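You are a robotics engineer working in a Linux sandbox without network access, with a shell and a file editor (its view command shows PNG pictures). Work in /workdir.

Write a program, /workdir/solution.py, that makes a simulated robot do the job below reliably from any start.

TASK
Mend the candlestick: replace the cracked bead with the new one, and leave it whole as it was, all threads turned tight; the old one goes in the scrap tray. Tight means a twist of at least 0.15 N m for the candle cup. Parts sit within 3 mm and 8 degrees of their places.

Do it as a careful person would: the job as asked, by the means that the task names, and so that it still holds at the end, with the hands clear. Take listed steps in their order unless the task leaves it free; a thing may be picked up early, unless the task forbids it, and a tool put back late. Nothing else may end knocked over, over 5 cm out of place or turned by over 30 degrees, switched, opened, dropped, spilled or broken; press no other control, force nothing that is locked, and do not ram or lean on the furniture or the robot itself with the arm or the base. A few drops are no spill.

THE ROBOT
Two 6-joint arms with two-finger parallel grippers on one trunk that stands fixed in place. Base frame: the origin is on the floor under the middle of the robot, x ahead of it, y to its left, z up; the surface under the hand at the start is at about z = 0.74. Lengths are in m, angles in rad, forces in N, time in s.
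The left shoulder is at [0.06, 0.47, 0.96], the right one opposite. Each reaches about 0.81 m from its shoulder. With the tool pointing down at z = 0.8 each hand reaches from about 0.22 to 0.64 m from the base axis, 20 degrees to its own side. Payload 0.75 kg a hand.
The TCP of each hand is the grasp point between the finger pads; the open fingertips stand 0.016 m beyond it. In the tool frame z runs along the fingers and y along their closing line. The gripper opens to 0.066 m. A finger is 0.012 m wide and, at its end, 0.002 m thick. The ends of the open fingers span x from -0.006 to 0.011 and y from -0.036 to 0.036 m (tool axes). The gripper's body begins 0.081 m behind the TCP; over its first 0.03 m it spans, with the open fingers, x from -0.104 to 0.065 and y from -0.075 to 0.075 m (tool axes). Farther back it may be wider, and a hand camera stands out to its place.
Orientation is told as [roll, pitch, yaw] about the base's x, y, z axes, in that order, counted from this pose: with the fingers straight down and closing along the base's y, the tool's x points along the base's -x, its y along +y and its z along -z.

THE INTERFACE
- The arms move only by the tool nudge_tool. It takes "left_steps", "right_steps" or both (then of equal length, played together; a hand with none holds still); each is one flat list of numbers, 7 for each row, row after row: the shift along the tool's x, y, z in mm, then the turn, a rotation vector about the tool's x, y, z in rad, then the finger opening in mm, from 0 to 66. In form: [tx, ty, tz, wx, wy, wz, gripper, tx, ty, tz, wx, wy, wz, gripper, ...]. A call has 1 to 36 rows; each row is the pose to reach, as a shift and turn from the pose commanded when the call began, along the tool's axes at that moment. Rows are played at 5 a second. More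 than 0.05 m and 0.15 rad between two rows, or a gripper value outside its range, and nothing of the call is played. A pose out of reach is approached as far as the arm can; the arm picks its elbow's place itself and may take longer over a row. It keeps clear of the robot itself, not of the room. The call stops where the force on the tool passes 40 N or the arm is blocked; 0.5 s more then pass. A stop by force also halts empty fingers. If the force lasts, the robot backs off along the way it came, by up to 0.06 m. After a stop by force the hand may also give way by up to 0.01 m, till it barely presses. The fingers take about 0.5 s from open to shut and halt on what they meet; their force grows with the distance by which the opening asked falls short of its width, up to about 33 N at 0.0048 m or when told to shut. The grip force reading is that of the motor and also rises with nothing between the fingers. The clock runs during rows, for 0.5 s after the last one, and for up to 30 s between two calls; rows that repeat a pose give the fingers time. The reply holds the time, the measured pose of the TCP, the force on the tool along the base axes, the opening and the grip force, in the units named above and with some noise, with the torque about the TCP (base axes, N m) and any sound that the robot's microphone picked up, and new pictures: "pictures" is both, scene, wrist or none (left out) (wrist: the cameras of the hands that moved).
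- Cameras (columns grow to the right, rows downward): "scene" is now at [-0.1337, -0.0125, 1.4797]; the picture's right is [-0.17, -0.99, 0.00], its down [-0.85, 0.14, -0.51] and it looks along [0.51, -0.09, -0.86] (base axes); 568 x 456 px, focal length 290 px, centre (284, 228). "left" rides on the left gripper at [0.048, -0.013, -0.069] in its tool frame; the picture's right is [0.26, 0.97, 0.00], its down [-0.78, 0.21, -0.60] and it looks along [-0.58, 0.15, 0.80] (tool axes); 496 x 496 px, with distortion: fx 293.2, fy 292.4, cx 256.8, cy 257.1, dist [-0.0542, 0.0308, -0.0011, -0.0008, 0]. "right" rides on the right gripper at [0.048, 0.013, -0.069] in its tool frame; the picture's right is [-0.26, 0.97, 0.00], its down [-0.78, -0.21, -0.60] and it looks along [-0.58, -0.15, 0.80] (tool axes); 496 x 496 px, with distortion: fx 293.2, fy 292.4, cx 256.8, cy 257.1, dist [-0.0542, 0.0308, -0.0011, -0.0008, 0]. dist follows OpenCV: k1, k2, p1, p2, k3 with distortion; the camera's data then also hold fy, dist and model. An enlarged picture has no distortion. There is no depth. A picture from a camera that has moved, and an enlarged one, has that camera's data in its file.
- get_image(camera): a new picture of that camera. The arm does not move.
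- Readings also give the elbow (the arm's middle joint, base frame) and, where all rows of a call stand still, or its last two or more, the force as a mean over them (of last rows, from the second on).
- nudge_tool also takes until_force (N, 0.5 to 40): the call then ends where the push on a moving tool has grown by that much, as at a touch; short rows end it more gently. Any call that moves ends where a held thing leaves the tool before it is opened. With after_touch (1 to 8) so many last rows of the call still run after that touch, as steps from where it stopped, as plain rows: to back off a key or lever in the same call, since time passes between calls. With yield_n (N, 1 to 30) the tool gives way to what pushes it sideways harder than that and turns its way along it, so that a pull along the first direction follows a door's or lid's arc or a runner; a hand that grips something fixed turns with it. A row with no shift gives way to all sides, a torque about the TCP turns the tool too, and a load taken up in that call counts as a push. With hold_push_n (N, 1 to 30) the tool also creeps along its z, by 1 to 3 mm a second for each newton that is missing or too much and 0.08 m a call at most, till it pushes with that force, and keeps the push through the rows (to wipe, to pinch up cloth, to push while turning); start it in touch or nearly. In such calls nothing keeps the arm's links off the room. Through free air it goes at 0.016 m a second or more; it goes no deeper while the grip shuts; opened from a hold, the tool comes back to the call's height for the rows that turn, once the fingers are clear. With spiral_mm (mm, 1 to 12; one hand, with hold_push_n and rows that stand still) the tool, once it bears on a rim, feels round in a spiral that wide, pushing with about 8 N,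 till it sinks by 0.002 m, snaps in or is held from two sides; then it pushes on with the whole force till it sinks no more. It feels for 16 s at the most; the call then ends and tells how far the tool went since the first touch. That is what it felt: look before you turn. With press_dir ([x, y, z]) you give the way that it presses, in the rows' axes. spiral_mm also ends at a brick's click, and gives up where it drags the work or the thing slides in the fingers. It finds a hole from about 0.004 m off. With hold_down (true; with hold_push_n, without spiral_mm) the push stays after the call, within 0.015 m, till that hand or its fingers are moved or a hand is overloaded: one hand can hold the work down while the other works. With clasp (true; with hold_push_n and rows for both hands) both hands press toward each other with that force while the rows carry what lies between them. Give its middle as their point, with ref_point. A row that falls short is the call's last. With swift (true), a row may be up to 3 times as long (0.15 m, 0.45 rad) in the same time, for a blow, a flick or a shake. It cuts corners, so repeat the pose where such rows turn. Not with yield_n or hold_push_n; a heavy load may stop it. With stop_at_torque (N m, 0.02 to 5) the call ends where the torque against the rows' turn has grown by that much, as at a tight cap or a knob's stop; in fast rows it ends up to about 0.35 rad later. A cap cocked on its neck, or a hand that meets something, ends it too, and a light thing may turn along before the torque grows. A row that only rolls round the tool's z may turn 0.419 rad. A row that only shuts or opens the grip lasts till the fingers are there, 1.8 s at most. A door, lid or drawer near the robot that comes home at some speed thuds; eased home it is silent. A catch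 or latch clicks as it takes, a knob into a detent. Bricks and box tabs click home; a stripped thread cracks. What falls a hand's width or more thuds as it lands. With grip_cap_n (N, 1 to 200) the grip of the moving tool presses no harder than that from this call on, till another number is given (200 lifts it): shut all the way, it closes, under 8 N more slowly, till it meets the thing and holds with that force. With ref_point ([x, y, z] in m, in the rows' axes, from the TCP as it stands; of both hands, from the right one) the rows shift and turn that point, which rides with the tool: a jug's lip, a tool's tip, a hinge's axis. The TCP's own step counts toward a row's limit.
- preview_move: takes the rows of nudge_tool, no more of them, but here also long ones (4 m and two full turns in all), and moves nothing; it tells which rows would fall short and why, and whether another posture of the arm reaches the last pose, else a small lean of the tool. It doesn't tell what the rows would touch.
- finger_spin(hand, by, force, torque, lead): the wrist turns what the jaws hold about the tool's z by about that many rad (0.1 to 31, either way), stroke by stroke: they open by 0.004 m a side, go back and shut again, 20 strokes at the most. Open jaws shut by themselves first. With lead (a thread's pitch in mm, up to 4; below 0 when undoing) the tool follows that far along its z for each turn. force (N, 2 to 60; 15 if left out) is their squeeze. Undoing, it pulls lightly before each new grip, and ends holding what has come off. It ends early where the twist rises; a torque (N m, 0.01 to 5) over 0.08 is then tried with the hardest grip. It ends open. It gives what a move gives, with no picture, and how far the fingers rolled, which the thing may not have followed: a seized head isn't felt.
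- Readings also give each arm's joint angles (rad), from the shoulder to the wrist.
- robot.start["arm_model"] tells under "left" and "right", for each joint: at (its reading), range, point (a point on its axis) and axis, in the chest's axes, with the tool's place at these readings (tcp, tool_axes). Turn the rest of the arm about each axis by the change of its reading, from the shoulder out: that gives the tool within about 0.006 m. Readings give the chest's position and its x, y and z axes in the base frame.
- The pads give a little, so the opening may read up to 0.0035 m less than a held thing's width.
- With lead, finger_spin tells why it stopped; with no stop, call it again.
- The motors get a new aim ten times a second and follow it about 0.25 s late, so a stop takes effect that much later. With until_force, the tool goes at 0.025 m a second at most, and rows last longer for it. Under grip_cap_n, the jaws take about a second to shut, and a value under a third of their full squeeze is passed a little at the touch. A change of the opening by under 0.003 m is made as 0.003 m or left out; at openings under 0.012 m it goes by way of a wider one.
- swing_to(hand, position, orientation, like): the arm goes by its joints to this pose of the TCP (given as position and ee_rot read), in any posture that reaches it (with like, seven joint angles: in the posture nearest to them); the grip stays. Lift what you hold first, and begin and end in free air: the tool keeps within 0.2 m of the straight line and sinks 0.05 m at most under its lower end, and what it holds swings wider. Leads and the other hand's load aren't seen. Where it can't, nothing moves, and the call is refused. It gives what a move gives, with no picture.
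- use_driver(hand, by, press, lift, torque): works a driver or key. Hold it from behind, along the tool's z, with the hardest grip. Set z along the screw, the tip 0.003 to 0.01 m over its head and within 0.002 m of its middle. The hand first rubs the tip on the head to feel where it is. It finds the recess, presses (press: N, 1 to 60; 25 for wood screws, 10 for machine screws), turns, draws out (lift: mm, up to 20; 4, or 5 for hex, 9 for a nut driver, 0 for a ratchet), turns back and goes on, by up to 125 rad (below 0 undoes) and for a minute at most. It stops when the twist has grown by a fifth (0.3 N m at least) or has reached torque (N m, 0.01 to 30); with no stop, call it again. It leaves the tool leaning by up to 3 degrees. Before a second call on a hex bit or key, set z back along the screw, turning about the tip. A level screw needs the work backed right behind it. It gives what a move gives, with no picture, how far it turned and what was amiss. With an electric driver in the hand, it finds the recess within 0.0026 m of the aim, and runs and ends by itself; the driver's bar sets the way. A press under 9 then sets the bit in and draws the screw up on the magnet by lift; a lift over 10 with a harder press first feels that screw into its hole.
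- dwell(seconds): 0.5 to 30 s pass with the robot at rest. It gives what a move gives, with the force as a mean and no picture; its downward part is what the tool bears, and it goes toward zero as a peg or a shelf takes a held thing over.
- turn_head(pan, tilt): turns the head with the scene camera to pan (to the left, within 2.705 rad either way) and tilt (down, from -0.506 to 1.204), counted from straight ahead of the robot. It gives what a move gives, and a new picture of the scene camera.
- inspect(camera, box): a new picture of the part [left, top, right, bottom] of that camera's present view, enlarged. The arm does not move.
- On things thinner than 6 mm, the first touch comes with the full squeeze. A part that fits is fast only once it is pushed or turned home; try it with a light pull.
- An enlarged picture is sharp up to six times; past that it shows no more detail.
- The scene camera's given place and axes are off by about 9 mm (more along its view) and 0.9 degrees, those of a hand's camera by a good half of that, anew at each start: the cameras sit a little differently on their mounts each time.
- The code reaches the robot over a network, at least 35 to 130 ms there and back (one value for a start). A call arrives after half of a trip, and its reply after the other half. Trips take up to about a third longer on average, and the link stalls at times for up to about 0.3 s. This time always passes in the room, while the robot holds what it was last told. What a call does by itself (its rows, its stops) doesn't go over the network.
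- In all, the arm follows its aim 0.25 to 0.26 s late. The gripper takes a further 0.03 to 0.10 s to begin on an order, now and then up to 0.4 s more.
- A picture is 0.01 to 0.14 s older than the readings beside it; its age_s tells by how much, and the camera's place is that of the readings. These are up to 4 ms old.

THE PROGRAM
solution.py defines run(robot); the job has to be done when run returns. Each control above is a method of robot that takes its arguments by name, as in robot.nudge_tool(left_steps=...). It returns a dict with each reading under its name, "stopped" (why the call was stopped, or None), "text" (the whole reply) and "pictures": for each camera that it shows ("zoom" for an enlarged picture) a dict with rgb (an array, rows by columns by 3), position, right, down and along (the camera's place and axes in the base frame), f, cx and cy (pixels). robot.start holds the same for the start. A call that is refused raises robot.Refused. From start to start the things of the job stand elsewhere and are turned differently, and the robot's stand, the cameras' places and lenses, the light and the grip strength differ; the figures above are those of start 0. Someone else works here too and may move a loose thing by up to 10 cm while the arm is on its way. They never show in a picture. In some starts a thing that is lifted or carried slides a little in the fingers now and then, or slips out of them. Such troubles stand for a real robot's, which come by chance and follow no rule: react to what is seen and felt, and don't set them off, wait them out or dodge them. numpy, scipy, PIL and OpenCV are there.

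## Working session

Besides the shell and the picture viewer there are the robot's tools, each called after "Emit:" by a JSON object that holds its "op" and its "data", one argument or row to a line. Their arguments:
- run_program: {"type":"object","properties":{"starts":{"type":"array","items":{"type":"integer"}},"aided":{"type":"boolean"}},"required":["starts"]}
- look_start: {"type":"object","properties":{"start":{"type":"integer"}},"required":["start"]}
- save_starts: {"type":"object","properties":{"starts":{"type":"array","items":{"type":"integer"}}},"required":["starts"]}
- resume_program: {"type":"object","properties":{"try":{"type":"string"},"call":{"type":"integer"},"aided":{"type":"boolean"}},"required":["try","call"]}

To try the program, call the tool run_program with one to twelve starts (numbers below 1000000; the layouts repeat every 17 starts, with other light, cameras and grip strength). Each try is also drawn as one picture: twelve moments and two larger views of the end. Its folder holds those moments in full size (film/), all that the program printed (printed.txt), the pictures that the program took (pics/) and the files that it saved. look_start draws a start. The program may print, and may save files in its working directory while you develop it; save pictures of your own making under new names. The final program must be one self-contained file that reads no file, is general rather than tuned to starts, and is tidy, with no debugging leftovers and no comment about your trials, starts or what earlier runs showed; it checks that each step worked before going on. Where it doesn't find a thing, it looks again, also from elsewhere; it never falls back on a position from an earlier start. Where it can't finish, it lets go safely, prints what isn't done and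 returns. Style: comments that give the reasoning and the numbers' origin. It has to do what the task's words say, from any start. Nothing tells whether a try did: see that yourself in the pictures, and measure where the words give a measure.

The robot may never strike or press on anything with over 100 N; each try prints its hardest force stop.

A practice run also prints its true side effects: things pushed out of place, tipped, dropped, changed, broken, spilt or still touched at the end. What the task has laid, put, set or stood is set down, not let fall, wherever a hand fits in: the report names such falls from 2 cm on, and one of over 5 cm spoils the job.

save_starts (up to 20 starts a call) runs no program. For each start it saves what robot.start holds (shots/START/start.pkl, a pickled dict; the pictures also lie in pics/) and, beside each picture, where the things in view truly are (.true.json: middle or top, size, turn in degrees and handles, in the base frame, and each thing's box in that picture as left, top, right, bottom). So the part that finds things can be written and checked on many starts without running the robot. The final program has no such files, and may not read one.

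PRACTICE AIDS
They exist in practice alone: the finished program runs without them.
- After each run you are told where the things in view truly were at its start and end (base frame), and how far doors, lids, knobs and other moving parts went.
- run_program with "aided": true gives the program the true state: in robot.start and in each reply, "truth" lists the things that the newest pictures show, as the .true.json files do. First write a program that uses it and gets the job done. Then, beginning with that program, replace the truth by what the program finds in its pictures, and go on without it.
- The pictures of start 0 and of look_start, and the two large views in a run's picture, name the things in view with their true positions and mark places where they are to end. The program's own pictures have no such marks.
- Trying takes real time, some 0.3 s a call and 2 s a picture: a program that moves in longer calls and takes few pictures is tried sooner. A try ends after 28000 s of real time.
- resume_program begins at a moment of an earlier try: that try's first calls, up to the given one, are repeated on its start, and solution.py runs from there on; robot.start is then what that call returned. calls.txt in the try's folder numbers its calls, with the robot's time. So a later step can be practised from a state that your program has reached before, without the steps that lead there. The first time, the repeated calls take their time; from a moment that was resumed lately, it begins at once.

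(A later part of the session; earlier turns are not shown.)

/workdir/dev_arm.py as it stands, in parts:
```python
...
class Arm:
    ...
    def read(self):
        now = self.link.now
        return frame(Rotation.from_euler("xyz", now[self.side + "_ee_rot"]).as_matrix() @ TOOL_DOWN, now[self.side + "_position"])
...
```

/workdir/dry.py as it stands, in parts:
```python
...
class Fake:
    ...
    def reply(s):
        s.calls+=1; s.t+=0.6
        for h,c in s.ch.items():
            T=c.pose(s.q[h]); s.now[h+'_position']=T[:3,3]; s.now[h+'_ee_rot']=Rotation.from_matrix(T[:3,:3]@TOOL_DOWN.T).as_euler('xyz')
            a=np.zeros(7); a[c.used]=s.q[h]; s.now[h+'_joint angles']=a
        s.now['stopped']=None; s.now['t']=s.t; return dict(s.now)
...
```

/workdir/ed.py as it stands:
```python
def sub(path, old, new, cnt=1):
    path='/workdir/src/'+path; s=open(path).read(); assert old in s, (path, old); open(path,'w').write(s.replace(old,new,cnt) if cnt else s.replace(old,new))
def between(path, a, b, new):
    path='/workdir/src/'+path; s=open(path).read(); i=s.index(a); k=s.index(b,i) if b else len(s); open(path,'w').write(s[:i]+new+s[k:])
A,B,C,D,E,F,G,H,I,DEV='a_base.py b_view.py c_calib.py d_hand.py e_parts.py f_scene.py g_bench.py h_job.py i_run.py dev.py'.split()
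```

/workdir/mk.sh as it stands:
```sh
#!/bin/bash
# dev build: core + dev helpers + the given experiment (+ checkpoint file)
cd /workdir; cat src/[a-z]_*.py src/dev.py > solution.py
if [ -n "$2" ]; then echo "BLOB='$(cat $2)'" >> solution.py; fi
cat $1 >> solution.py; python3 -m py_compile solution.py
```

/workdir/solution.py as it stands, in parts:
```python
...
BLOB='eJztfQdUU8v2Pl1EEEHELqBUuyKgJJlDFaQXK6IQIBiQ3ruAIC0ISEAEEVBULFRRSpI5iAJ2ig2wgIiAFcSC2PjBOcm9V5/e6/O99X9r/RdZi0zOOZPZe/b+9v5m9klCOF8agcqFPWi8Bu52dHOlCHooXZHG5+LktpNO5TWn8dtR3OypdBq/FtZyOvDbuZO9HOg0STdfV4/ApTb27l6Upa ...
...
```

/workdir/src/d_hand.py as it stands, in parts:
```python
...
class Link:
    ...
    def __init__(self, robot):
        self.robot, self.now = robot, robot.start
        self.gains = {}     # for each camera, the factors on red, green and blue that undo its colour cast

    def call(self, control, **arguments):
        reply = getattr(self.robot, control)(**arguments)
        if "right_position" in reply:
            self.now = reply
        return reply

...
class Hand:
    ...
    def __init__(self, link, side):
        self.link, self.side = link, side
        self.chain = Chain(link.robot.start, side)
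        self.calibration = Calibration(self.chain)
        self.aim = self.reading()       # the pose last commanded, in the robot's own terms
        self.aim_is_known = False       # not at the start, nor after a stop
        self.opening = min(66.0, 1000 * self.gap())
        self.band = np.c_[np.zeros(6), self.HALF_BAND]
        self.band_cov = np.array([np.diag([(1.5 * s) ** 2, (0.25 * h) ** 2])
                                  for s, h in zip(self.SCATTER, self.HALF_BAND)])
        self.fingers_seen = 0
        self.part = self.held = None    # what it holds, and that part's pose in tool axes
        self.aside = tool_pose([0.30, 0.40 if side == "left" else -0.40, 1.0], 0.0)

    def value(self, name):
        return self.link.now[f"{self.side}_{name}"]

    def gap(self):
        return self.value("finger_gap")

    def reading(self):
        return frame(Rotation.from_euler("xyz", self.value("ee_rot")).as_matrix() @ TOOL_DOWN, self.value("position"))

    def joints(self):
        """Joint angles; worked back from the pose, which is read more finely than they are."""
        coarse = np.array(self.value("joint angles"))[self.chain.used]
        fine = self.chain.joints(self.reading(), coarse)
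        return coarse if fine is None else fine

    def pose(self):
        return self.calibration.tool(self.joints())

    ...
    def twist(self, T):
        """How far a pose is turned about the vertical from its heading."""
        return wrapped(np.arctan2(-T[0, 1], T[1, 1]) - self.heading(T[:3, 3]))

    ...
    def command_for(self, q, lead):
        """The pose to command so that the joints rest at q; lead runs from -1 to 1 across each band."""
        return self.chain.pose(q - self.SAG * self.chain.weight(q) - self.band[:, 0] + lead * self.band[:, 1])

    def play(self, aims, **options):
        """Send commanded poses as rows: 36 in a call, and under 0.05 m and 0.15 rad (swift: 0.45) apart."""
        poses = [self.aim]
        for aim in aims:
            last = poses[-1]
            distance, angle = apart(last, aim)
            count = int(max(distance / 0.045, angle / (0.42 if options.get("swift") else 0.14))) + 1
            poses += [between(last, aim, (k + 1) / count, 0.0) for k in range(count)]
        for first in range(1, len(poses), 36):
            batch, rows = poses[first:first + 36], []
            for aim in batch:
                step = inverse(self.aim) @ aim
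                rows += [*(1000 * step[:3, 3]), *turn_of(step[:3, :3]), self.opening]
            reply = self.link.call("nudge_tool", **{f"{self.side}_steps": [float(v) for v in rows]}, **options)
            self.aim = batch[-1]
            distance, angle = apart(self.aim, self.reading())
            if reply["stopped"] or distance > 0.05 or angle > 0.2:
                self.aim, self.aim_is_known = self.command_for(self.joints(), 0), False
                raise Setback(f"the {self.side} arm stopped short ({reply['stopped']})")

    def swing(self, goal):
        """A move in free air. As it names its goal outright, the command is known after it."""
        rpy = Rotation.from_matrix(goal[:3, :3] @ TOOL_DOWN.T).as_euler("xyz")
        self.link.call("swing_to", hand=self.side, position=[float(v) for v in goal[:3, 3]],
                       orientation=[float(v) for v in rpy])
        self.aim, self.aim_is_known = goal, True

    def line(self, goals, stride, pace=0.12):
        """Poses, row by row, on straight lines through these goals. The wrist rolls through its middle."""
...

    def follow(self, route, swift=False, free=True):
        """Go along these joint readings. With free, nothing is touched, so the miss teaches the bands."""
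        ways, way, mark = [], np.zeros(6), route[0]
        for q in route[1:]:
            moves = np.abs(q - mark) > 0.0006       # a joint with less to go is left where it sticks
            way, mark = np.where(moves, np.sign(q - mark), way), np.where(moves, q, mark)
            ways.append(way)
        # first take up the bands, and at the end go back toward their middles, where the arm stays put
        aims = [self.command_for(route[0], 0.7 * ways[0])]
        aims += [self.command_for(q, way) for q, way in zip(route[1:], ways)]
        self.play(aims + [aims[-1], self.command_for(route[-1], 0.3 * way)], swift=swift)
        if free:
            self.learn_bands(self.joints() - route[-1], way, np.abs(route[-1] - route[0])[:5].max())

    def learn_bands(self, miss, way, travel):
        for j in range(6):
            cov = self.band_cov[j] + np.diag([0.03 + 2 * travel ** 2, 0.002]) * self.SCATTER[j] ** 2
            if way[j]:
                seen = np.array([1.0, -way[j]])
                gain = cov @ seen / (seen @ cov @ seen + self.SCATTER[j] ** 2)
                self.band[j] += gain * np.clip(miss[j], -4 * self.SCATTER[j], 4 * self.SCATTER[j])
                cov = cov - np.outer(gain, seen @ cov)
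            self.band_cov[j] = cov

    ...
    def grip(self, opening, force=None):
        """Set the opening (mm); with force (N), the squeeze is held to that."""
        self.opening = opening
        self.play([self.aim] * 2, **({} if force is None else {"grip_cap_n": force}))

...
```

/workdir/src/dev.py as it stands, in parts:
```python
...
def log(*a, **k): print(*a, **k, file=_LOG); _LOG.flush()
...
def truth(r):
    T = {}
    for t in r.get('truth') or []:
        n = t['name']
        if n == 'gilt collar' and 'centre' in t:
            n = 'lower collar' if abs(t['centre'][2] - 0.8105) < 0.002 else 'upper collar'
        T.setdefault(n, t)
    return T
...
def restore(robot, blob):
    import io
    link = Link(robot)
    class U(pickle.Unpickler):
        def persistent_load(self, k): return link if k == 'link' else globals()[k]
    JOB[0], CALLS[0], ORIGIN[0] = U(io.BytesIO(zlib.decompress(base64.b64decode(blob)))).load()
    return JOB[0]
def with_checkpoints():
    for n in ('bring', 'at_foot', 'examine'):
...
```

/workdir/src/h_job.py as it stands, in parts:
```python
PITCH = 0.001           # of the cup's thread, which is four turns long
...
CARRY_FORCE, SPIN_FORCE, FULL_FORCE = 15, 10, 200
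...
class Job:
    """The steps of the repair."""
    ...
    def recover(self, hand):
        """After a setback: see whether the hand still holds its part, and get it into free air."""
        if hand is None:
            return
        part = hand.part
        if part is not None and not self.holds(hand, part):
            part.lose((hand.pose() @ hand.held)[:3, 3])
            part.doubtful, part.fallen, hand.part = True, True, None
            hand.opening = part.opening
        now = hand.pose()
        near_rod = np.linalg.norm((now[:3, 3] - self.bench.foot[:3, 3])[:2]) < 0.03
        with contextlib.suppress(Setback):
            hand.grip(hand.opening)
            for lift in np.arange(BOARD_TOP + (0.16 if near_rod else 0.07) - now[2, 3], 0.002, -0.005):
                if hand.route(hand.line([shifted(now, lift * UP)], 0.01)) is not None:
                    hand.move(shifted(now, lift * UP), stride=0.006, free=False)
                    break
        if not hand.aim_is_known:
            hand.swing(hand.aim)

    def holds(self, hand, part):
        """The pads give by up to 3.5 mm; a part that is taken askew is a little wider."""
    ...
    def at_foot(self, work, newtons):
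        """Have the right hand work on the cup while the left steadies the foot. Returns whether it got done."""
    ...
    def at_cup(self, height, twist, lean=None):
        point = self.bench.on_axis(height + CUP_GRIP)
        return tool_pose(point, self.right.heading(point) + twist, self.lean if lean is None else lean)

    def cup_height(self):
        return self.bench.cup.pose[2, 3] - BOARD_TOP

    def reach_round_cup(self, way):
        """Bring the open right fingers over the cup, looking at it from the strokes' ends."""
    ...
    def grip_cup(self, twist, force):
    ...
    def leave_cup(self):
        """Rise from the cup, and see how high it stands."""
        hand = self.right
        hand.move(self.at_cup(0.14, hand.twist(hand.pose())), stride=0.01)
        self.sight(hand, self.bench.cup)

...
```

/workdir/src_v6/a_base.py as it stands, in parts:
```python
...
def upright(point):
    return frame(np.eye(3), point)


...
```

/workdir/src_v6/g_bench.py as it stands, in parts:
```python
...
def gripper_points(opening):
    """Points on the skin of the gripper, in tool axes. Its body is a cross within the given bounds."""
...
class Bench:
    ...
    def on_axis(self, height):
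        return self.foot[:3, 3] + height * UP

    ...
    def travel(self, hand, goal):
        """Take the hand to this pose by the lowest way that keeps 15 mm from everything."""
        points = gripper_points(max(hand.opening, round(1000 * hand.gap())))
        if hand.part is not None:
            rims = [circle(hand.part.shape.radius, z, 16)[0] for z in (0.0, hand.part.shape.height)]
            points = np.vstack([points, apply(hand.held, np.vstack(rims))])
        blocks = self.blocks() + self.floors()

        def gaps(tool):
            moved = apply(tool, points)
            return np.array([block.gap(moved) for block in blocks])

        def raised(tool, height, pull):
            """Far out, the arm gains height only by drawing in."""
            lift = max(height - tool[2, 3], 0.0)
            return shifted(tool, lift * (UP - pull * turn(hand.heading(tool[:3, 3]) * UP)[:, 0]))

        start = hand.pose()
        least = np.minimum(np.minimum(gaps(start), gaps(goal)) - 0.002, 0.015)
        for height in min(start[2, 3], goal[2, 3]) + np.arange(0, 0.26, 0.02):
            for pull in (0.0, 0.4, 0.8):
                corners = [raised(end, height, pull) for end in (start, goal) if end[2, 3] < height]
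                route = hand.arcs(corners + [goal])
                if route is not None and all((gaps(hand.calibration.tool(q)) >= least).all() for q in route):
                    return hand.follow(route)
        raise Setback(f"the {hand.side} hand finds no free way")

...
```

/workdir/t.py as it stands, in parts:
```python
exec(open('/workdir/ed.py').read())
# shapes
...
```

```bash
cd /workdir; cat > x42.py <<'E'
def body(robot):
    j = restore(robot, BLOB)
    def L(tag):
        j.link.call('dwell', seconds=1); print(tag, 'left F', j.left.value('contact_force'), 'pos', j.left.value('position'), 'aim', np.round(j.left.aim[:3,3],4), '| right', j.right.value('position'), np.round(j.right.aim[:3,3],4))
    def unscrew(self):
        L('before')
        j.right.swing(j.right.aim); L('after swing')
        j.right.swing(j.right.aim); L('after swing 2')
        try: j.right.play([j.right.aim @ upright([0, 0.02, 0]), j.right.aim @ upright([0, -0.02, .004])], until_force=0.5)
        except Setback as e: print(e)
        L('after stop')
        j.right.swing(j.right.aim); L('after swing')
        return 1
    Job.unscrew = unscrew
    j.at_foot(j.unscrew, 8)
    L('end')
E
./mk.sh x42.py runs/031_start25/ck_28_at_foot_unscrew.txt
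```

```text
(no output)
```

Emit:
{"op": "resume_program", "data": {
  "try": "031_start25",
  "call": 28,
  "aided": true
}}

```text
start 25: the program ran to its end; ended at 85 s after 18 calls; force stops 0; side effects: none; picture: runs/037_start25/film.png
truly, at the start (base frame, m): silver stem middle [0.48, -0.098, 0.791], turned -90.0 degrees; gilt collar middle [0.48, -0.098, 0.81], turned -90.0 degrees; new bead middle [0.442, 0.056, 0.765], turned 45.0 degrees; drip pan middle [0.48, -0.098, 0.855], turned -90.0 degrees; candle cup middle [0.48, -0.098, 0.873], turned -90.0 degrees; cracked bead middle [0.48, -0.098, 0.828], turned -90.0 degrees; candle scrap top [0.54, -0.278, 0.756], turned -90.0 degrees; candlestick foot middle [0.48, -0.098, 0.808], turned -90.0 degrees; repair board middle [0.48, -0.098, 0.75], turned -90.0 degrees; scrap tray middle [0.54, -0.278, 0.766], turned -90.0 degrees
truly, at the end (base frame, m): silver stem middle [0.48, -0.098, 0.791], turned -90.0 degrees; gilt collar middle [0.48, -0.098, 0.81], turned -90.0 degrees; new bead middle [0.442, 0.056, 0.765], turned 45.0 degrees; gilt collar middle [0.48, -0.098, 0.845], turned -90.0 degrees; drip pan middle [0.48, -0.098, 0.855], turned -90.0 degrees; candle cup middle [0.48, -0.098, 0.873], turned -90.0 degrees; cracked bead middle [0.48, -0.098, 0.828], turned -90.0 degrees; candle scrap top [0.54, -0.278, 0.756], turned -90.0 degrees; candlestick foot middle [0.48, -0.098, 0.808], turned -90.0 degrees; repair board middle [0.48, -0.098, 0.75], turned -90.0 degrees; scrap tray middle [0.54, -0.278, 0.766], turned -90.0 degrees; candlestick leaflet middle [0.831, -0.067, 0.873], turned -100.0 degrees
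before left F [2.0, -3.6, 14.3] pos [0.4487, -0.0691, 0.7709] aim [ 0.4428 -0.0611  0.7516] | right [0.2992, -0.4119, 1.0037] [ 0.2998 -0.4118  1.0068]
after swing left F [2.2, -3.1, 14.7] pos [0.4486, -0.0691, 0.7708] aim [ 0.4428 -0.0611  0.7516] | right [0.2991, -0.4122, 1.0036] [ 0.2998 -0.4118  1.0068]
after swing 2 left F [1.5, -2.2, 13.4] pos [0.4486, -0.069, 0.7708] aim [ 0.4428 -0.0611  0.7516] | right [0.299, -0.4122, 1.0035] [ 0.2998 -0.4118  1.0068]
the right arm stopped short (stopped in row 1 (right hand): the force on the tool changed by as much as was asked; the commanded pose now lies on the row's line, as far along as the tool got)
after stop left F [1.0, -2.0, 1.9] pos [0.4486, -0.0692, 0.7714] aim [ 0.4428 -0.0611  0.7516] | right [0.2985, -0.4099, 1.0035] [ 0.2996 -0.4101  1.0065]
after swing left F [0.3, -2.1, 1.4] pos [0.4491, -0.0693, 0.7717] aim [ 0.4428 -0.0611  0.7516] | right [0.2984, -0.41, 1.0033] [ 0.2996 -0.4101  1.0065]
end left F [0.4, -0.4, -1.6] pos [0.3981, -0.0526, 0.9079] aim [ 0.3982 -0.0488  0.8971] | right [0.2981, -0.4102, 1.0031] [ 0.2996 -0.4101  1.0065]
```

```bash
cd /workdir; cp -r src src_v7; cat > t3.py <<'E'
exec(open('/workdir/ed.py').read())
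sub(A, '''        self.gains = {}     # for each camera''', '''        self.hands = []
        self.gains = {}     # for each camera''')
sub(D, '''        self.link, self.side = link, side
''', '''        self.link, self.side = link, side
        link.hands.append(self)
''')
sub(D, '''    def reading(self):''', '''    def torque(self):
        """The twist (N m) of a clockwise roll, less the 0.03 N m that the wrist's own friction takes."""
        return -np.dot(self.value("wrist_torque"), self.reading()[:3, 2]) - 0.03

    def reading(self):''')
sub(D, '''                self.aim, self.aim_is_known = self.command_for(self.joints(), 0), False
''', '''                for hand in self.link.hands if reply["stopped"] else [self]:    # a stop slackens both arms
                    hand.aim, hand.aim_is_known = hand.command_for(hand.joints(), 0), False
''')
between(D, '    def follow(self, route', '    def learn_bands', '''    def ways(self, route):
        """For each step along these joint readings, the way that each joint has last gone."""
        ways, way, mark = [], np.zeros(6), route[0]
        for q in route[1:]:
            moves = np.abs(q - mark) > 0.0006       # a joint with less to go is left where it sticks
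            way, mark = np.where(moves, np.sign(q - mark), way), np.where(moves, q, mark)
            ways.append(way)
        return ways

    def follow(self, route, swift=False, free=True):
        """Go along these joint readings. With free, nothing is touched, so the miss teaches the bands."""
        ways = self.ways(route)
        # first take up the bands, and at the end go back toward their middles, where the arm stays put
        aims = [self.command_for(route[0], 0.7 * ways[0]), *map(self.command_for, route[1:], ways)]
        self.play(aims + [aims[-1], self.command_for(route[-1], 0.3 * ways[-1])], swift=swift)
        if free:
            self.learn_bands(self.joints() - route[-1], ways[-1], np.abs(route[-1] - route[0])[:5].max())

''')
sub(H, '''        if not hand.aim_is_known:
            hand.swing(hand.aim)
''', '')
sub(G, '''        points = gripper_points(max(hand.opening''', '''        if not hand.aim_is_known:
            with contextlib.suppress(hand.link.robot.Refused):
                hand.swing(hand.aim)
        points = gripper_points(max(hand.opening''')
sub(DEV, '''    return JOB[0]
def with''', '''    link.hands = [JOB[0].right, JOB[0].left]
    return JOB[0]
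def with''')
E
python3 t3.py; cat > x43.py <<'E'
def body(robot):
    j = restore(robot, BLOB)
    hand = j.right
    def rel_yaw(fresh):
        r = j.link.call('get_image', camera='right') if fresh else j.link.now
        T = truth(r)
        if 'candle cup' not in T: return None
        return int((T['candle cup']['yaw'] - T['drip pan']['yaw'] + 180) % 360 - 180), int(T['candle cup']['yaw']), T['candle cup']['centre'][2]
    def stroke(a, b, fine=None, limit=0.3, most=25):
        j.grip_cup(a, FULL_FORCE); gap = hand.gap()
        height = j.cup_height() + PITCH * (b - a) / 2 / np.pi
        route = hand.route(hand.line([j.at_cup(height - 0.0005, b)], 0.02, 0.02))
        aims = list(map(hand.command_for, route[1:], hand.ways(route)))
        row, tq, n = 0, [0, 0, 0], 0
        log('TQ stroke', a, b, rel_yaw(True))
        while row < len(aims) and n < most and gap - hand.gap() < 0.0005:
            hand.play([aims[row]]); tq.append(hand.torque() + 0.03)
            f = fine or max(np.abs(tq[-3:])) > 0.1
            if f: log('TQ', round(np.degrees(hand.twist(hand.pose())), 1), round(tq[-1], 2), hand.gap(), rel_yaw(False), rel_yaw(True) if n % 3 == 0 else '')
            row += 1 if f else 7; n += f
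            if abs(np.mean(tq[-3:])) > limit: break
        log('TQ end', np.round(tq[3:], 2), rel_yaw(True))
        j.bench.cup.pose = upright(j.bench.on_axis(j.cup_height() + PITCH * (hand.twist(hand.pose()) - a) / 2 / np.pi))
        hand.grip(j.bench.cup.opening)
        return np.abs(np.convolve(tq, [1 / 3] * 3)).max()
    def tighten(self):
        j.reach_round_cup(-1)
        for k in range(14):
            if stroke(j.sweep, -j.sweep, limit=0.2) > 0.2: break
        stroke(-0.4, 0.4, True, most=40, limit=1)
        for k in range(5): stroke(0.4, -0.4, True)
        stroke(-0.4, 0.4, True, limit=1)
        j.leave_cup()
        return 1
    Job.tighten = tighten
    j.at_foot(j.tighten, 8)
E
./mk.sh x43.py runs/031_start25/ck_314_at_foot_tighten.txt
```

```text
Traceback (most recent call last):
  File "/workdir/t3.py", line 2, in <module>
    sub(A, '''        self.gains = {}     # for each camera''', '''        self.hands = []
    ~~~^^^^^^^^^^^^^^^^^^^^^^^^^^^^^^^^^^^^^^^^^^^^^^^^^^^^^^^^^^^^^^^^^^^^^^^^^^^^^^^^^^^
  File "<string>", line 2, in sub
AssertionError: ('/workdir/src/a_base.py', '        self.gains = {}     # for each camera')
```

Emit:
{"op": "resume_program", "data": {
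  "try": "031_start25",
  "call": 314,
  "aided": true
}}

```text
start 25: the program ran to its end; ended at 681 s after 22 calls; force stops 0; side effects: candle sconce is still touched; picture: runs/038_start25/film.png
truly, at the start (base frame, m): silver stem middle [0.48, -0.098, 0.791], turned -90.0 degrees; gilt collar middle [0.48, -0.098, 0.81], turned -90.0 degrees; new bead middle [0.442, 0.056, 0.765], turned 45.0 degrees; drip pan middle [0.48, -0.098, 0.855], turned -90.0 degrees; candle cup middle [0.48, -0.098, 0.873], turned -90.0 degrees; cracked bead middle [0.48, -0.098, 0.828], turned -90.0 degrees; candle scrap top [0.54, -0.278, 0.756], turned -90.0 degrees; candlestick foot middle [0.48, -0.098, 0.808], turned -90.0 degrees; repair board middle [0.48, -0.098, 0.75], turned -90.0 degrees; scrap tray middle [0.54, -0.278, 0.766], turned -90.0 degrees
truly, at the end (base frame, m): silver stem middle [0.48, -0.097, 0.791], turned -90.0 degrees; gilt collar middle [0.48, -0.097, 0.81], turned -90.0 degrees; new bead middle [0.48, -0.097, 0.828], turned 5.0 degrees; gilt collar middle [0.48, -0.097, 0.845], turned -90.0 degrees; drip pan middle [0.48, -0.097, 0.855], turned -121.0 degrees; candle cup middle [0.295, -0.408, 0.982], turned -62.0 degrees; cracked bead middle [0.543, -0.277, 0.769], turned -126.0 degrees; candle scrap top [0.54, -0.278, 0.756], turned -90.0 degrees; candlestick foot middle [0.48, -0.097, 0.808], turned -90.0 degrees; repair board middle [0.48, -0.098, 0.75], turned -90.0 degrees; scrap tray middle [0.54, -0.278, 0.766], turned -90.0 degrees; candlestick leaflet middle [0.831, -0.067, 0.873], turned -100.0 degrees
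ne 2088, in run
    body(robot)
    ~~~~^^^^^^^
  File "solution.py", line 2131, in body
    j.at_foot(j.tighten, 8)
    ~~~~~~~~~^^^^^^^^^^^^^^
  File "solution.py", line 2081, in g
    return f(self, *a)
  File "solution.py", line 2005, in g
    r = f(self, *a, **k)
  File "solution.py", line 1728, in at_foot
    return work()
  File "solution.py", line 2124, in tighten
    if stroke(j.sweep, -j.sweep, limit=0.2) > 0.2: break
       ~~~~~~^^^^^^^^^^^^^^^^^^^^^^^^^^^^^^
  File "solution.py", line 2108, in stroke
    aims = list(map(hand.command_for, route[1:], hand.ways(route)))
                                                 ^^^^^^^^^
AttributeError: 'Hand' object has no attribute 'ways'
```

```bash
cd /workdir; grep -l "class Link" src/*.py; sed -i "s/^sub(A, '''        self.gains/sub(D, '''        self.gains/" t3.py; python3 t3.py && ./mk.sh x43.py runs/031_start25/ck_314_at_foot_tighten.txt && grep -c "def ways" solution.py
```

```text
src/d_hand.py
1
```

Emit:
{"op": "resume_program", "data": {
  "try": "031_start25",
  "call": 314,
  "aided": true
}}

```text
start 25: the program ran to its end; ended at 1176 s after 619 calls; force stops 0; side effects: none; picture: runs/039_start25/film.png
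truly, at the start (base frame, m): silver stem middle [0.48, -0.098, 0.791], turned -90.0 degrees; gilt collar middle [0.48, -0.098, 0.81], turned -90.0 degrees; new bead middle [0.442, 0.056, 0.765], turned 45.0 degrees; drip pan middle [0.48, -0.098, 0.855], turned -90.0 degrees; candle cup middle [0.48, -0.098, 0.873], turned -90.0 degrees; cracked bead middle [0.48, -0.098, 0.828], turned -90.0 degrees; candle scrap top [0.54, -0.278, 0.756], turned -90.0 degrees; candlestick foot middle [0.48, -0.098, 0.808], turned -90.0 degrees; repair board middle [0.48, -0.098, 0.75], turned -90.0 degrees; scrap tray middle [0.54, -0.278, 0.766], turned -90.0 degrees
truly, at the end (base frame, m): silver stem middle [0.48, -0.098, 0.791], turned -95.0 degrees; gilt collar middle [0.481, -0.098, 0.81], turned -96.0 degrees; new bead middle [0.481, -0.098, 0.828], turned -2.0 degrees; gilt collar middle [0.481, -0.098, 0.845], turned -98.0 degrees; drip pan middle [0.481, -0.098, 0.855], turned -128.0 degrees; candle cup middle [0.48, -0.098, 0.873], turned 75.0 degrees; cracked bead middle [0.543, -0.277, 0.769], turned -126.0 degrees; candle scrap top [0.54, -0.277, 0.756], turned -90.0 degrees; candlestick foot middle [0.48, -0.098, 0.808], turned -95.0 degrees; repair board middle [0.48, -0.097, 0.75], turned -90.0 degrees; scrap tray middle [0.54, -0.277, 0.766], turned -90.0 degrees; candlestick leaflet middle [0.831, -0.067, 0.873], turned -100.0 degrees
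```

```bash
cd /workdir; grep "TQ\|!!\|RAISED" runs/039_start25/log.txt | sed 's/  */ /g; s/^ *TQ //' | cut -c1-200 | head -150
```

```text
stroke 2.4 -2.4 (-121, 118, 0.876)
end [0.02 0.03 0.01 0.03 0.03 0.03 0.04 0.01 0.04 0.03 0.04 0.03 0.02 0.03 0.02 0.05 0.05 0.06 0. 0.05 0.03 0.01 0.03 0.04 0.04 0. 0.03 0.02 0.04 0.04 0.01 0.02 0.03
stroke 2.4 -2.4 (-34, -155, 0.876)
end [ 0.05 0.01 0. 0.01 0.07 0.09 0.04 0.04 0.04 0.07 0.03 0.03 0.04 0.06 -0.03 0.04 0.02 0. 0.02 0.03 0.04 -0.01 0.02 0.05 0.02 0.01 0.07 0.03
stroke 2.4 -2.4 (58, -65, 0.875)
end [ 0.04 -0.01 0.03 0.08 0.03 0.05 0.04 0.06 0.03 0.05 0.01 0.02 0.02 0.04 0.08 0.05 0.04 -0. 0.01 0.01 0.02 0.03 0.06 -0.02 0.03 -0.01 0.04 0.04
stroke 2.4 -2.4 (148, 24, 0.874)
end [-0. 0. 0.02 0.01 0.05 0.01 0.03 0.03 0.01 0.03 0.05 0.05 0.03 0.05 0.03 0.04 0.03 0.02 0.03 0.03 0.01 0.01 0.02 0.04 0.05 0.03 0.06 0.02
stroke 2.4 -2.4 (-124, 113, 0.873)
48.2 0.11 0.0267 (148, 24, 0.873) (148, 24, 0.873)
47.4 0.07 0.0267 (147, 23, 0.873) 
46.1 0.02 0.0267 (146, 22, 0.873) 
end [ 0.02 -0.01 0.01 0.04 0.04 0.03 -0.01 0.04 0.04 0.06 0.06 0.11 0.07 0.02 0.04 0.02 0.02 0.02 0.01 0.07 0.03 0.01 0.04 0.04 -0.01 0.04 0.02 0.04
stroke 2.4 -2.4 (-31, -155, 0.873)
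end [0.05 0.03 0.07 0. 0.01 0.05 0.05 0.03 0. 0.02 0.07 0.03 0.06 0.02 0.02 0.02 0.01 0.02 0.02 0.03 0.01 0.04 0.01 0.01 0.03 0.01 0.02 0.02 0.07 0.01 0.02 0.02 0.01
stroke 2.4 -2.4 (56, -68, 0.872)
16.5 0.1 0.0267 (-64, 171, 0.871) (-64, 171, 0.871)
15.2 0.04 0.0267 (-65, 170, 0.871) 
14.2 0.09 0.0267 (-66, 169, 0.871) 
13.2 0.11 0.0267 (-67, 168, 0.871) (-67, 168, 0.871)
12.1 0.12 0.0267 (-68, 167, 0.871) 
10.7 0.07 0.0267 (-70, 165, 0.871) 
9.7 0.1 0.0267 (-71, 164, 0.871) (-71, 164, 0.871)
0.8 0.1 0.0267 (-79, 155, 0.871) 
-0.7 0.1 0.0267 (-80, 154, 0.871) 
-1.6 0.1 0.0267 (-81, 153, 0.871) (-81, 153, 0.871)
-10.9 0.13 0.0267 (-90, 144, 0.871) 
-11.7 0.15 0.0267 (-91, 143, 0.871) 
-13.0 0.13 0.0267 (-92, 142, 0.871) (-92, 142, 0.871)
-14.4 0.13 0.0267 (-94, 140, 0.871) 
-15.1 0.09 0.0267 (-94, 140, 0.871) 
-16.3 0.16 0.0267 (-96, 138, 0.871) (-96, 138, 0.871)
-17.3 0.18 0.0267 (-97, 137, 0.871) 
-18.4 0.16 0.0267 (-98, 136, 0.871) 
-19.2 0.23 0.0267 (-98, 136, 0.871) (-98, 136, 0.871)
-20.5 0.22 0.0267 (-99, 135, 0.871) 
end [0.05 0.02 0.02 0.02 0.06 0.06 0.06 0.05 0.02 0.02 0.08 0.06 0.03 0.03 0.06 0.1 0.04 0.09 0.11 0.12 0.07 0.1 0.06 0.1 0.1 0.1 0.09 0.13 0.15 0.13 0.13 0.09 0.16
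stroke -0.4 0.4 (-99, 135, 0.871)
-22.8 -0.07 0.0265 (-99, 135, 0.871) (-99, 135, 0.871)
-22.2 -0.2 0.0265 (-98, 136, 0.871) 
-20.1 -0.06 0.0265 (-97, 137, 0.871) 
-19.4 -0.09 0.0265 (-96, 138, 0.871) (-96, 138, 0.871)
-18.0 -0.09 0.0265 (-94, 140, 0.871) 
-17.2 -0.13 0.0265 (-94, 140, 0.871) 
-15.6 -0.02 0.0265 (-92, 142, 0.871) (-92, 142, 0.871)
-14.6 -0.1 0.0265 (-91, 143, 0.871) 
-13.7 -0.09 0.0265 (-90, 144, 0.871) 
-12.2 -0.06 0.0265 (-89, 145, 0.871) (-89, 145, 0.871)
-11.2 -0.03 0.0265 (-88, 146, 0.871) 
-10.0 -0.03 0.0265 (-86, 148, 0.871) 
-9.2 -0.07 0.0265 (-86, 148, 0.871) (-86, 148, 0.871)
-7.9 -0.02 0.0265 (-84, 150, 0.871) 
-6.9 -0.09 0.0265 (-83, 151, 0.871) 
-5.5 -0.06 0.0265 (-82, 152, 0.871) (-82, 152, 0.871)
-4.3 -0.05 0.0265 (-81, 153, 0.871) 
-3.4 -0.04 0.0265 (-80, 154, 0.871) 
-2.3 -0.08 0.0265 (-79, 155, 0.871) (-79, 155, 0.871)
-0.9 -0.06 0.0265 (-77, 157, 0.871) 
0.0 -0.06 0.0265 (-76, 158, 0.871) 
0.9 -0.03 0.0265 (-75, 159, 0.871) (-75, 159, 0.871)
2.5 -0.03 0.0265 (-75, 160, 0.871) 
3.4 -0.03 0.0265 (-74, 161, 0.871) 
4.7 -0.01 0.0265 (-73, 162, 0.871) (-73, 162, 0.871)
5.8 -0.03 0.0265 (-72, 163, 0.871) 
6.9 -0.04 0.0265 (-70, 165, 0.871) 
7.9 -0.05 0.0265 (-69, 166, 0.871) (-69, 166, 0.871)
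9.3 -0.03 0.0265 (-68, 167, 0.871) 
10.5 -0.07 0.0265 (-67, 168, 0.871) 
11.4 -0.07 0.0265 (-66, 169, 0.871) (-66, 169, 0.871)
12.4 -0.06 0.0265 (-65, 170, 0.871) 
13.7 -0.03 0.0265 (-64, 171, 0.871) 
14.8 -0.06 0.0265 (-62, 173, 0.871) (-62, 173, 0.871)
15.7 -0.05 0.0265 (-61, 174, 0.871) 
17.1 -0.02 0.0265 (-60, 175, 0.871) 
18.1 -0.03 0.0265 (-59, 176, 0.871) (-59, 176, 0.871)
19.2 -0.04 0.0265 (-58, 177, 0.871) 
20.2 -0.04 0.0265 (-57, 178, 0.871) 
21.5 -0.04 0.0265 (-56, 179, 0.871) (-56, 179, 0.871)
end [-0.07 -0.2 -0.06 -0.09 -0.09 -0.13 -0.02 -0.1 -0.09 -0.06 -0.03 -0.03 -0.07 -0.02 -0.09 -0.06 -0.05 -0.04 -0.08 -0.06 -0.06 -0.03 -0.03 -0.03 -0.01 -0.03 -0.04 -0.05
stroke 0.4 -0.4 (-56, 179, 0.872)
22.5 0.09 0.0265 (-56, 179, 0.871) (-56, 179, 0.871)
21.1 0.08 0.0265 (-57, 178, 0.871) 
19.9 0.04 0.0265 (-59, 176, 0.871) 
18.7 0.04 0.0265 (-60, 175, 0.871) (-60, 175, 0.871)
17.6 0.04 0.0265 (-61, 174, 0.871) 
16.6 0.07 0.0265 (-62, 173, 0.871) 
15.4 0.03 0.0265 (-63, 172, 0.871) (-63, 172, 0.871)
14.2 0.08 0.0265 (-64, 171, 0.871) 
13.2 0.06 0.0265 (-65, 170, 0.871) 
12.2 0.1 0.0265 (-65, 169, 0.871) (-65, 169, 0.871)
11.2 0.05 0.0265 (-66, 168, 0.871) 
9.7 0.11 0.0265 (-68, 166, 0.871) 
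8.7 0.11 0.0265 (-69, 165, 0.871) (-69, 165, 0.871)
7.7 0.06 0.0265 (-70, 164, 0.871) 
6.3 0.09 0.0265 (-71, 163, 0.871) 
5.3 0.1 0.0265 (-72, 162, 0.871) (-72, 162, 0.871)
4.2 0.05 0.0265 (-73, 161, 0.871) 
2.6 0.04 0.0265 (-75, 159, 0.871) 
1.7 0.09 0.0265 (-75, 159, 0.871) (-76, 158, 0.871)
0.7 0.03 0.0265 (-76, 158, 0.871) 
-0.5 0.1 0.0265 (-78, 156, 0.871) 
-1.6 0.09 0.0265 (-79, 155, 0.871) (-79, 155, 0.871)
-2.4 0.1 0.0265 (-79, 155, 0.871) 
-3.7 0.1 0.0265 (-81, 153, 0.871) 
-4.6 0.14 0.0265 (-82, 152, 0.871) (-82, 152, 0.871)
end [0.09 0.08 0.04 0.04 0.04 0.07 0.03 0.08 0.06 0.1 0.05 0.11 0.11 0.06 0.09 0.1 0.05 0.04 0.09 0.03 0.1 0.09 0.1 0.1 0.14] (-82, 152, 0.871)
stroke 0.4 -0.4 (-82, 152, 0.871)
22.9 0.1 0.0262 (-82, 152, 0.871) (-82, 152, 0.871)
21.6 0.06 0.0262 (-83, 151, 0.871) 
20.4 0.11 0.0262 (-84, 150, 0.871) 
19.1 0.06 0.0262 (-86, 148, 0.871) (-86, 148, 0.871)
18.3 0.04 0.0262 (-87, 147, 0.871) 
16.7 0.06 0.0262 (-87, 146, 0.871) 
15.4 0.04 0.0262 (-88, 145, 0.871) (-88, 145, 0.871)
14.8 0.04 0.0262 (-89, 144, 0.871) 
13.4 0.03 0.0262 (-90, 143, 0.871) 
12.3 0.08 0.0262 (-91, 142, 0.871) (-92, 141, 0.871)
11.3 0.05 0.0262 (-93, 140, 0.871) 
10.1 0.06 0.0262 (-94, 139, 0.871) 
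8.9 0.03 0.0262 (-95, 138, 0.871) (-95, 138, 0.871)
7.8 0.09 0.0262 (-96, 137, 0.871) 
6.7 0.04 0.0262 (-97, 136, 0.871) 
5.4 0.06 0.0262 (-98, 135, 0.871) (-98, 135, 0.871)
4.7 0.03 0.0262 (-99, 134, 0.871) 
3.8 0.07 0.0262 (-100, 133, 0.871) 
2.2 0.07 0.0262 (-102, 131, 0.871) (-102, 131, 0.871)
1.3 0.05 0.0262 (-103, 130, 0.871) 
-0.0 0.07 0.0262 (-104, 129, 0.871) 
-1.3 0.07 0.0262 (-105, 128, 0.871) (-105, 128, 0.871)
-2.2 0.09 0.0262 (-106, 127, 0.871) 
-3.4 0.05 0.0262 (-107, 126, 0.871) 
-4.2 0.05 0.0262 (-108, 125, 0.871) (-108, 125, 0.871)
end [0.1 0.06 0.11 0.06 0.04 0.06 0.04 0.04 0.03 0.08 0.05 0.06 0.03 0.09 0.04 0.06 0.03 0.07 0.07 0.05 0.07 0.07 0.09 0.05 0.05] (-108, 125, 0.871)
stroke 0.4 -0.4 (-108, 125, 0.871)
22.8 0.12 0.0265 (-108, 125, 0.871) (-108, 125, 0.871)
21.8 0.09 0.0265 (-109, 124, 0.871) 
20.7 0.13 0.0265 (-110, 123, 0.871) 
19.5 0.1 0.0265 (-112, 121, 0.871) (-112, 121, 0.871)
18.4 0.14 0.0265 (-113, 120, 0.871) 
17.4 0.13 0.0265 (-114, 119, 0.871) 
16.4 0.17 0.0265 (-115, 118, 0.871) (-115, 118, 0.871)
15.1 0.13 0.0265 (-116, 117, 0.871) 
13.7 0.09 0.0265 (-117, 116, 0.871) 
12.7 0.12 0.0265 (-118, 115, 0.871) (-118, 115, 0.871)
12.1 0.17 0.0265 (-119, 114, 0.871) 
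11.3 0.23 0.0265 (-119, 114, 0.871) 
9.4 0.13 0.0265 (-120, 112, 0.871) (-120, 112, 0.871)
8.3 0.11 0.0265 (-121, 111, 0.871) 
7.5 0.18 0.0265 (-122, 110, 0.871) 
6.9 0.23 0.0265 (-122, 110, 0.871) (-122, 110, 0.871)
```

```bash
cd /workdir; grep "TQ end\|TQ stroke" runs/039_start25/log.txt | tail -10 | sed 's/  */ /g; s/^ *TQ //' | cut -c1-220; grep "TQ" runs/039_start25/log.txt | tail -27 | sed 's/  */ /g; s/^ *TQ //' | awk '{printf "%s:%s:%s ", $1,$2,$4}'
```

```text
stroke 0.4 -0.4 (-82, 152, 0.871)
end [0.1 0.06 0.11 0.06 0.04 0.06 0.04 0.04 0.03 0.08 0.05 0.06 0.03 0.09 0.04 0.06 0.03 0.07 0.07 0.05 0.07 0.07 0.09 0.05 0.05] (-108, 125, 0.871)
stroke 0.4 -0.4 (-108, 125, 0.871)
end [0.12 0.09 0.13 0.1 0.14 0.13 0.17 0.13 0.09 0.12 0.17 0.23 0.13 0.11 0.18 0.23 0.19 0.16 0.22 0.23 0.26 0.29 0.11 0.21 0.22] (-129, 103, 0.871)
stroke 0.4 -0.4 (-129, 103, 0.871)
end [0.12 0.18 0.2 0.16 0.18 0.17 0.17 0.21 0.16 0.2 0.21 0.13 0.2 0.2 0.17 0.18 0.25 0.22 0.25 0.27 0.27 0.26 0.24 0.17 0.23] (-143, 87, 0.871)
stroke 0.4 -0.4 (-143, 87, 0.871)
end [0.19 0.22 0.2 0.22 0.13 0.17 0.13 0.18 0.17 0.18 0.17 0.15 0.15 0.2 0.19 0.23 0.2 0.2 0.14 0.12 0.18 0.18 0.13 0.2 0.11] (-167, 62, 0.871)
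stroke -0.4 0.4 (-167, 62, 0.871)
end [-0.14 -0.29 -0.3 -0.32 -0.34 -0.34 -0.39 -0.36 -0.35 -0.38 -0.33 -0.33 -0.32 -0.17 -0.15 -0.19 -0.09 -0.15 -0.13 -0.06 -0.11 -0.14 -0.17 -0.22 -0.28] (-157, 75, 0.871)
stroke:-0.4:(-167, -22.8:-0.14:(-167, -22.5:-0.29:(-166, -21.5:-0.3:(-166, -20.6:-0.32:(-165, -19.5:-0.34:(-165, -18.6:-0.34:(-165, -17.4:-0.39:(-165, -16.2:-0.36:(-165, -14.8:-0.35:(-164, -13.8:-0.38:(-165, -12.9:-0.33:(-164, -11.4:-0.33:(-164, -10.4:-0.32:(-164, -8.8:-0.17:(-163, -7.1:-0.15:(-163, -6.3:-0.19:(-162, -4.5:-0.09:(-161, -3.7:-0.15:(-161, -2.5:-0.13:(-160, -1.1:-0.06:(-159, -0.4:-0.11:(-158, 0.9:-0.14:(-159, 1.4:-0.17:(-158, 2.5:-0.22:(-158, 3.4:-0.28:(-157, end:[-0.14:-0.3 
```

```bash
cd /workdir; cat > x44.py <<'E'
def body(robot):
    j = restore(robot, BLOB)
    hand = j.right
    def rel_yaw(fresh=False):
        T = truth(j.link.call('get_image', camera='right') if fresh else j.link.now)
        if 'candle cup' not in T: return None
        return int((T['candle cup']['yaw'] - T['drip pan']['yaw'] + 180) % 360 - 180), int(T['drip pan']['yaw']), T['candle cup']['centre'][2], T['drip pan']['centre'][2]
    def stroke(a, b, fine=None, limit=0.3, most=25):
        j.grip_cup(a, FULL_FORCE); gap = hand.gap()
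        height = j.cup_height() + PITCH * (b - a) / 2 / np.pi
        route = hand.route(hand.line([j.at_cup(height - 0.0005, b)], 0.02, 0.02))
        aims = list(map(hand.command_for, route[1:], hand.ways(route)))
        row, tq, n, ys, F = 0, [0, 0, 0], 0, [], []
        y0 = rel_yaw(True)
        while row < len(aims) and n < most and gap - hand.gap() < 0.0005:
            hand.play([aims[row]]); tq.append(hand.torque() + 0.03); ys.append(rel_yaw()[0]); F.append(hand.value('contact_force'))
            f = fine or max(np.abs(tq[-3:])) > 0.1
            row += 1 if f else 7; n += f
            if abs(np.mean(tq[-3:])) > limit: break
        log('TQ', a, b, y0, '->', rel_yaw(), 'gap', gap, hand.gap(), 'F', np.round(np.mean(F, 0)), ' '.join(f'{y}:{100 * t:.0f}' for y, t in zip(ys, tq[3:])) if max(np.abs(tq)) > 0.1 else '')
        j.bench.cup.pose = upright(j.bench.on_axis(max(0.1015, j.cup_height() + PITCH * (hand.twist(hand.pose()) - a) / 2 / np.pi)))
        hand.grip(j.bench.cup.opening)
        return np.abs(np.convolve(tq, [1 / 3] * 3)).max()
    def tighten(self):
        j.reach_round_cup(-1)
        for k in range(14):
            if stroke(j.sweep, -j.sweep, limit=0.15) > 0.15: break
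        for k in range(14): stroke(0.4, -0.4, True, limit=1, most=18)
        for k in range(5): stroke(-0.4, 0.4, True, limit=1, most=18)
        j.leave_cup()
        return 1
    Job.tighten = tighten
    j.at_foot(j.tighten, 8)
E
./mk.sh x44.py runs/031_start25/ck_314_at_foot_tighten.txt
```

```text
(no output)
```

Emit:
{"op": "resume_program", "data": {
  "try": "031_start25",
  "call": 314,
  "aided": true
}}

```text
start 25: the program ran to its end; ended at 1349 s after 720 calls; force stops 0; side effects: none; picture: runs/040_start25/film.png
truly, at the start (base frame, m): silver stem middle [0.48, -0.098, 0.791], turned -90.0 degrees; gilt collar middle [0.48, -0.098, 0.81], turned -90.0 degrees; new bead middle [0.442, 0.056, 0.765], turned 45.0 degrees; drip pan middle [0.48, -0.098, 0.855], turned -90.0 degrees; candle cup middle [0.48, -0.098, 0.873], turned -90.0 degrees; cracked bead middle [0.48, -0.098, 0.828], turned -90.0 degrees; candle scrap top [0.54, -0.278, 0.756], turned -90.0 degrees; candlestick foot middle [0.48, -0.098, 0.808], turned -90.0 degrees; repair board middle [0.48, -0.098, 0.75], turned -90.0 degrees; scrap tray middle [0.54, -0.278, 0.766], turned -90.0 degrees
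truly, at the end (base frame, m): silver stem middle [0.48, -0.098, 0.791], turned -94.0 degrees; gilt collar middle [0.481, -0.098, 0.81], turned -95.0 degrees; new bead middle [0.481, -0.098, 0.828], turned -1.0 degrees; gilt collar middle [0.481, -0.098, 0.845], turned -97.0 degrees; drip pan middle [0.481, -0.098, 0.855], turned -128.0 degrees; candle cup middle [0.48, -0.098, 0.873], turned 71.0 degrees; cracked bead middle [0.543, -0.278, 0.769], turned -126.0 degrees; candle scrap top [0.54, -0.278, 0.756], turned -90.0 degrees; candlestick foot middle [0.48, -0.098, 0.808], turned -93.0 degrees; repair board middle [0.48, -0.098, 0.75], turned -90.0 degrees; scrap tray middle [0.54, -0.278, 0.766], turned -90.0 degrees; candlestick leaflet middle [0.831, -0.067, 0.873], turned -100.0 degrees
```

```bash
cd /workdir; grep "TQ\|!!\|RAISED" runs/040_start25/log.txt | sed 's/  */ /g; s/^ *TQ //' | cut -c1-330
```

```text
2.4 -2.4 (-121, -120, 0.877, 0.854) -> (-34, -121, 0.876, 0.854) gap 0.0265 0.0265 F [-2. -2. 5.] 
2.4 -2.4 (-34, -120, 0.876, 0.854) -> (53, -121, 0.875, 0.854) gap 0.0265 0.0265 F [-1. -1. 2.] 
2.4 -2.4 (53, -121, 0.875, 0.854) -> (141, -122, 0.874, 0.854) gap 0.0267 0.0267 F [-1. -1. 1.] 
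2.4 -2.4 (142, -122, 0.874, 0.854) -> (-130, -122, 0.873, 0.854) gap 0.0265 0.0262 F [1. 1. 1.] 
2.4 -2.4 (-130, -122, 0.873, 0.854) -> (-42, -122, 0.873, 0.854) gap 0.0267 0.0267 F [-1. -1. 3.] 
2.4 -2.4 (-42, -122, 0.873, 0.854) -> (46, -122, 0.872, 0.854) gap 0.0262 0.0262 F [-1. -1. 2.] 
2.4 -2.4 (46, -122, 0.872, 0.854) -> (-66, -125, 0.872, 0.854) gap 0.0267 0.0267 F [ 1. 1. -3.] 45:4 37:5 29:3 22:7 14:3 6:6 -2:1 -10:5 -18:4 -26:6 -33:6 -41:7 -49:13 -50:13 -50:16 -51:12 -52:11 -53:11 -55:5 -56:12 -57:12 -58:12 -59:9 -60:13 -61:16 -63:7 -63:15 -64:17 -66:14
0.4 -0.4 (-65, -126, 0.871, 0.854) -> (-84, -126, 0.871, 0.854) gap 0.0267 0.0267 F [-2. -2. 3.] 
0.4 -0.4 (-84, -126, 0.871, 0.854) -> (-102, -127, 0.872, 0.854) gap 0.0265 0.0265 F [ 5. 4. -1.] -85:5 -86:9 -87:9 -88:9 -90:8 -90:16 -91:21 -92:16 -93:20 -94:20 -94:23 -95:21 -96:23 -97:22 -99:27 -100:25 -101:23 -102:26
0.4 -0.4 (-102, -127, 0.871, 0.854) -> (-119, -128, 0.871, 0.854) gap 0.0267 0.0267 F [-1. -1. -0.] -103:7 -103:9 -105:3 -106:9 -107:15 -108:17 -108:18 -109:20 -109:27 -110:30 -112:27 -113:26 -114:24 -115:17 -117:15 -118:19 -119:21 -119:24
0.4 -0.4 (-120, -128, 0.871, 0.854) -> (-137, -129, 0.871, 0.854) gap 0.0265 0.0265 F [-0. -1. 1.] -120:15 -121:12 -122:7 -123:16 -123:18 -124:12 -125:13 -126:9 -127:10 -129:9 -130:10 -131:9 -132:19 -133:14 -134:12 -135:14 -136:9 -137:13
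0.4 -0.4 (-137, -129, 0.871, 0.854) -> (-146, -130, 0.871, 0.854) gap 0.0267 0.0267 F [ 3. 3. -1.] -137:9 -137:16 -138:24 -140:10 -141:23 -141:29 -143:11 -143:16 -143:31 -144:22 -145:28 -145:28 -145:30 -146:26 -146:27 -146:17 -146:21 -146:18
0.4 -0.4 (-146, -130, 0.871, 0.854) -> (-157, -131, 0.871, 0.854) gap 0.0262 0.0265 F [0. 0. 1.] -146:13 -147:21 -147:21 -147:19 -147:19 -147:23 -148:16 -149:21 -148:26 -148:23 -149:18 -150:19 -151:15 -152:25 -153:19 -154:21 -155:24 -157:7
0.4 -0.4 (-157, -131, 0.871, 0.854) -> (-158, -132, 0.871, 0.854) gap 0.0265 0.0265 F [-2. -2. -1.] -157:7 -157:16 -157:19 -157:19 -158:20 -158:26 -158:23 -158:28 -158:26 -158:25 -157:23 -158:22 -158:17 -158:22 -158:16 -158:18 -158:21 -158:20
0.4 -0.4 (-158, -132, 0.871, 0.854) -> (-162, -132, 0.871, 0.854) gap 0.0267 0.0262 F [2. 2. 0.] -158:11 -158:15 -158:15 -158:19 -159:15 -159:17 -159:22 -159:27 -159:24 -160:21 -160:22 -161:27 -162:23
0.4 -0.4 (-162, -132, 0.871, 0.854) -> (-163, -133, 0.871, 0.854) gap 0.0267 0.0262 F [-0. -0. -2.] -162:12 -162:13 -162:20 -162:16 -162:14 -162:9 -163:14 -162:16 -162:22 -162:18 -162:24 -162:22 -162:26 -162:26 -163:28
0.4 -0.4 (-163, -133, 0.871, 0.854) -> (-164, -133, 0.871, 0.854) gap 0.0267 0.0262 F [ 0. -0. -2.] -163:15 -163:24 -163:16 -163:17 -163:7 -163:16 -163:15 -163:16 -163:12 -163:17 -163:24 -163:26 -164:17 -164:27 -164:25 -164:24
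0.4 -0.4 (-164, -133, 0.871, 0.854) -> (-165, -134, 0.871, 0.854) gap 0.0267 0.0262 F [2. 1. 0.] -164:11 -164:27 -164:20 -165:23 -164:20 -164:17 -164:14 -164:19 -164:12 -164:17 -164:18 -164:20 -164:17 -164:22 -165:22 -165:27 -165:30 -165:25
0.4 -0.4 (-165, -134, 0.871, 0.854) -> (-168, -135, 0.871, 0.854) gap 0.0267 0.0265 F [-1. -1. 1.] -165:10 -165:22 -166:24 -166:26 -166:22 -166:20 -166:18 -166:17 -166:21 -166:16 -166:20 -166:16 -167:15 -167:17 -167:13 -167:22 -167:18 -168:16
0.4 -0.4 (-168, -135, 0.871, 0.854) -> (-169, -135, 0.871, 0.854) gap 0.0265 0.0265 F [-1. -1. -1.] -168:10 -168:25 -168:26 -168:28 -168:31 -168:25 -169:25 -169:17 -169:24 -169:19 -169:15 -169:20 -169:13 -169:12 -169:13 -169:17 -169:18 -169:19
0.4 -0.4 (-169, -135, 0.871, 0.854) -> (-170, -136, 0.871, 0.854) gap 0.0265 0.0265 F [ 2. 1. -1.] -169:10 -169:25 -169:30 -170:28 -170:32 -169:33 -169:30 -169:29 -170:30 -170:23 -170:22 -170:21 -170:18 -170:18 -170:13 -170:15 -170:17 -170:10
-0.4 0.4 (-170, -136, 0.871, 0.854) -> (-169, -135, 0.871, 0.854) gap 0.0267 0.0262 F [-2. -1. -2.] -170:-15 -170:-21 -170:-17 -170:-20 -170:-13 -170:-16 -169:-15 -169:-15 -170:-14 -170:-15 -170:-22 -170:-21 -169:-22 -169:-27 -169:-28 -169:-24
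-0.4 0.4 (-168, -135, 0.871, 0.854) -> (-167, -133, 0.871, 0.854) gap 0.0267 0.0265 F [-2. -1. 0.] -168:-15 -169:-23 -169:-24 -169:-19 -169:-15 -168:-19 -168:-11 -168:-14 -168:-13 -168:-14 -168:-16 -168:-12 -168:-15 -167:-20 -167:-23 -167:-25 -167:-18 -167:-26
-0.4 0.4 (-167, -133, 0.871, 0.854) -> (-165, -132, 0.871, 0.854) gap 0.0267 0.0265 F [-1. -0. 0.] -167:-18 -167:-33 -167:-31 -166:-30 -166:-29 -166:-21 -167:-17 -167:-23 -166:-20 -166:-16 -166:-18 -166:-13 -166:-9 -166:-17 -165:-15 -165:-17 -165:-20 -165:-19
-0.4 0.4 (-165, -132, 0.871, 0.854) -> (-163, -130, 0.871, 0.854) gap 0.0265 0.0267 F [-2. -1. -0.] -165:-13 -165:-26 -165:-26 -165:-28 -165:-29 -164:-28 -164:-32 -165:-24 -164:-27 -164:-27 -164:-26 -164:-20 -163:-19 -163:-14 -163:-18 -163:-9 -163:-10 -163:-16
-0.4 0.4 (-163, -130, 0.871, 0.854) -> (-161, -128, 0.871, 0.854) gap 0.0265 0.0267 F [ 1. 2. -1.] -162:-14 -163:-24 -163:-27 -163:-30 -163:-32 -162:-31 -162:-29 -162:-33 -163:-35 -163:-36 -162:-36 -162:-37 -162:-28 -162:-35 -162:-20 -162:-17 -161:-18 -161:-20
```

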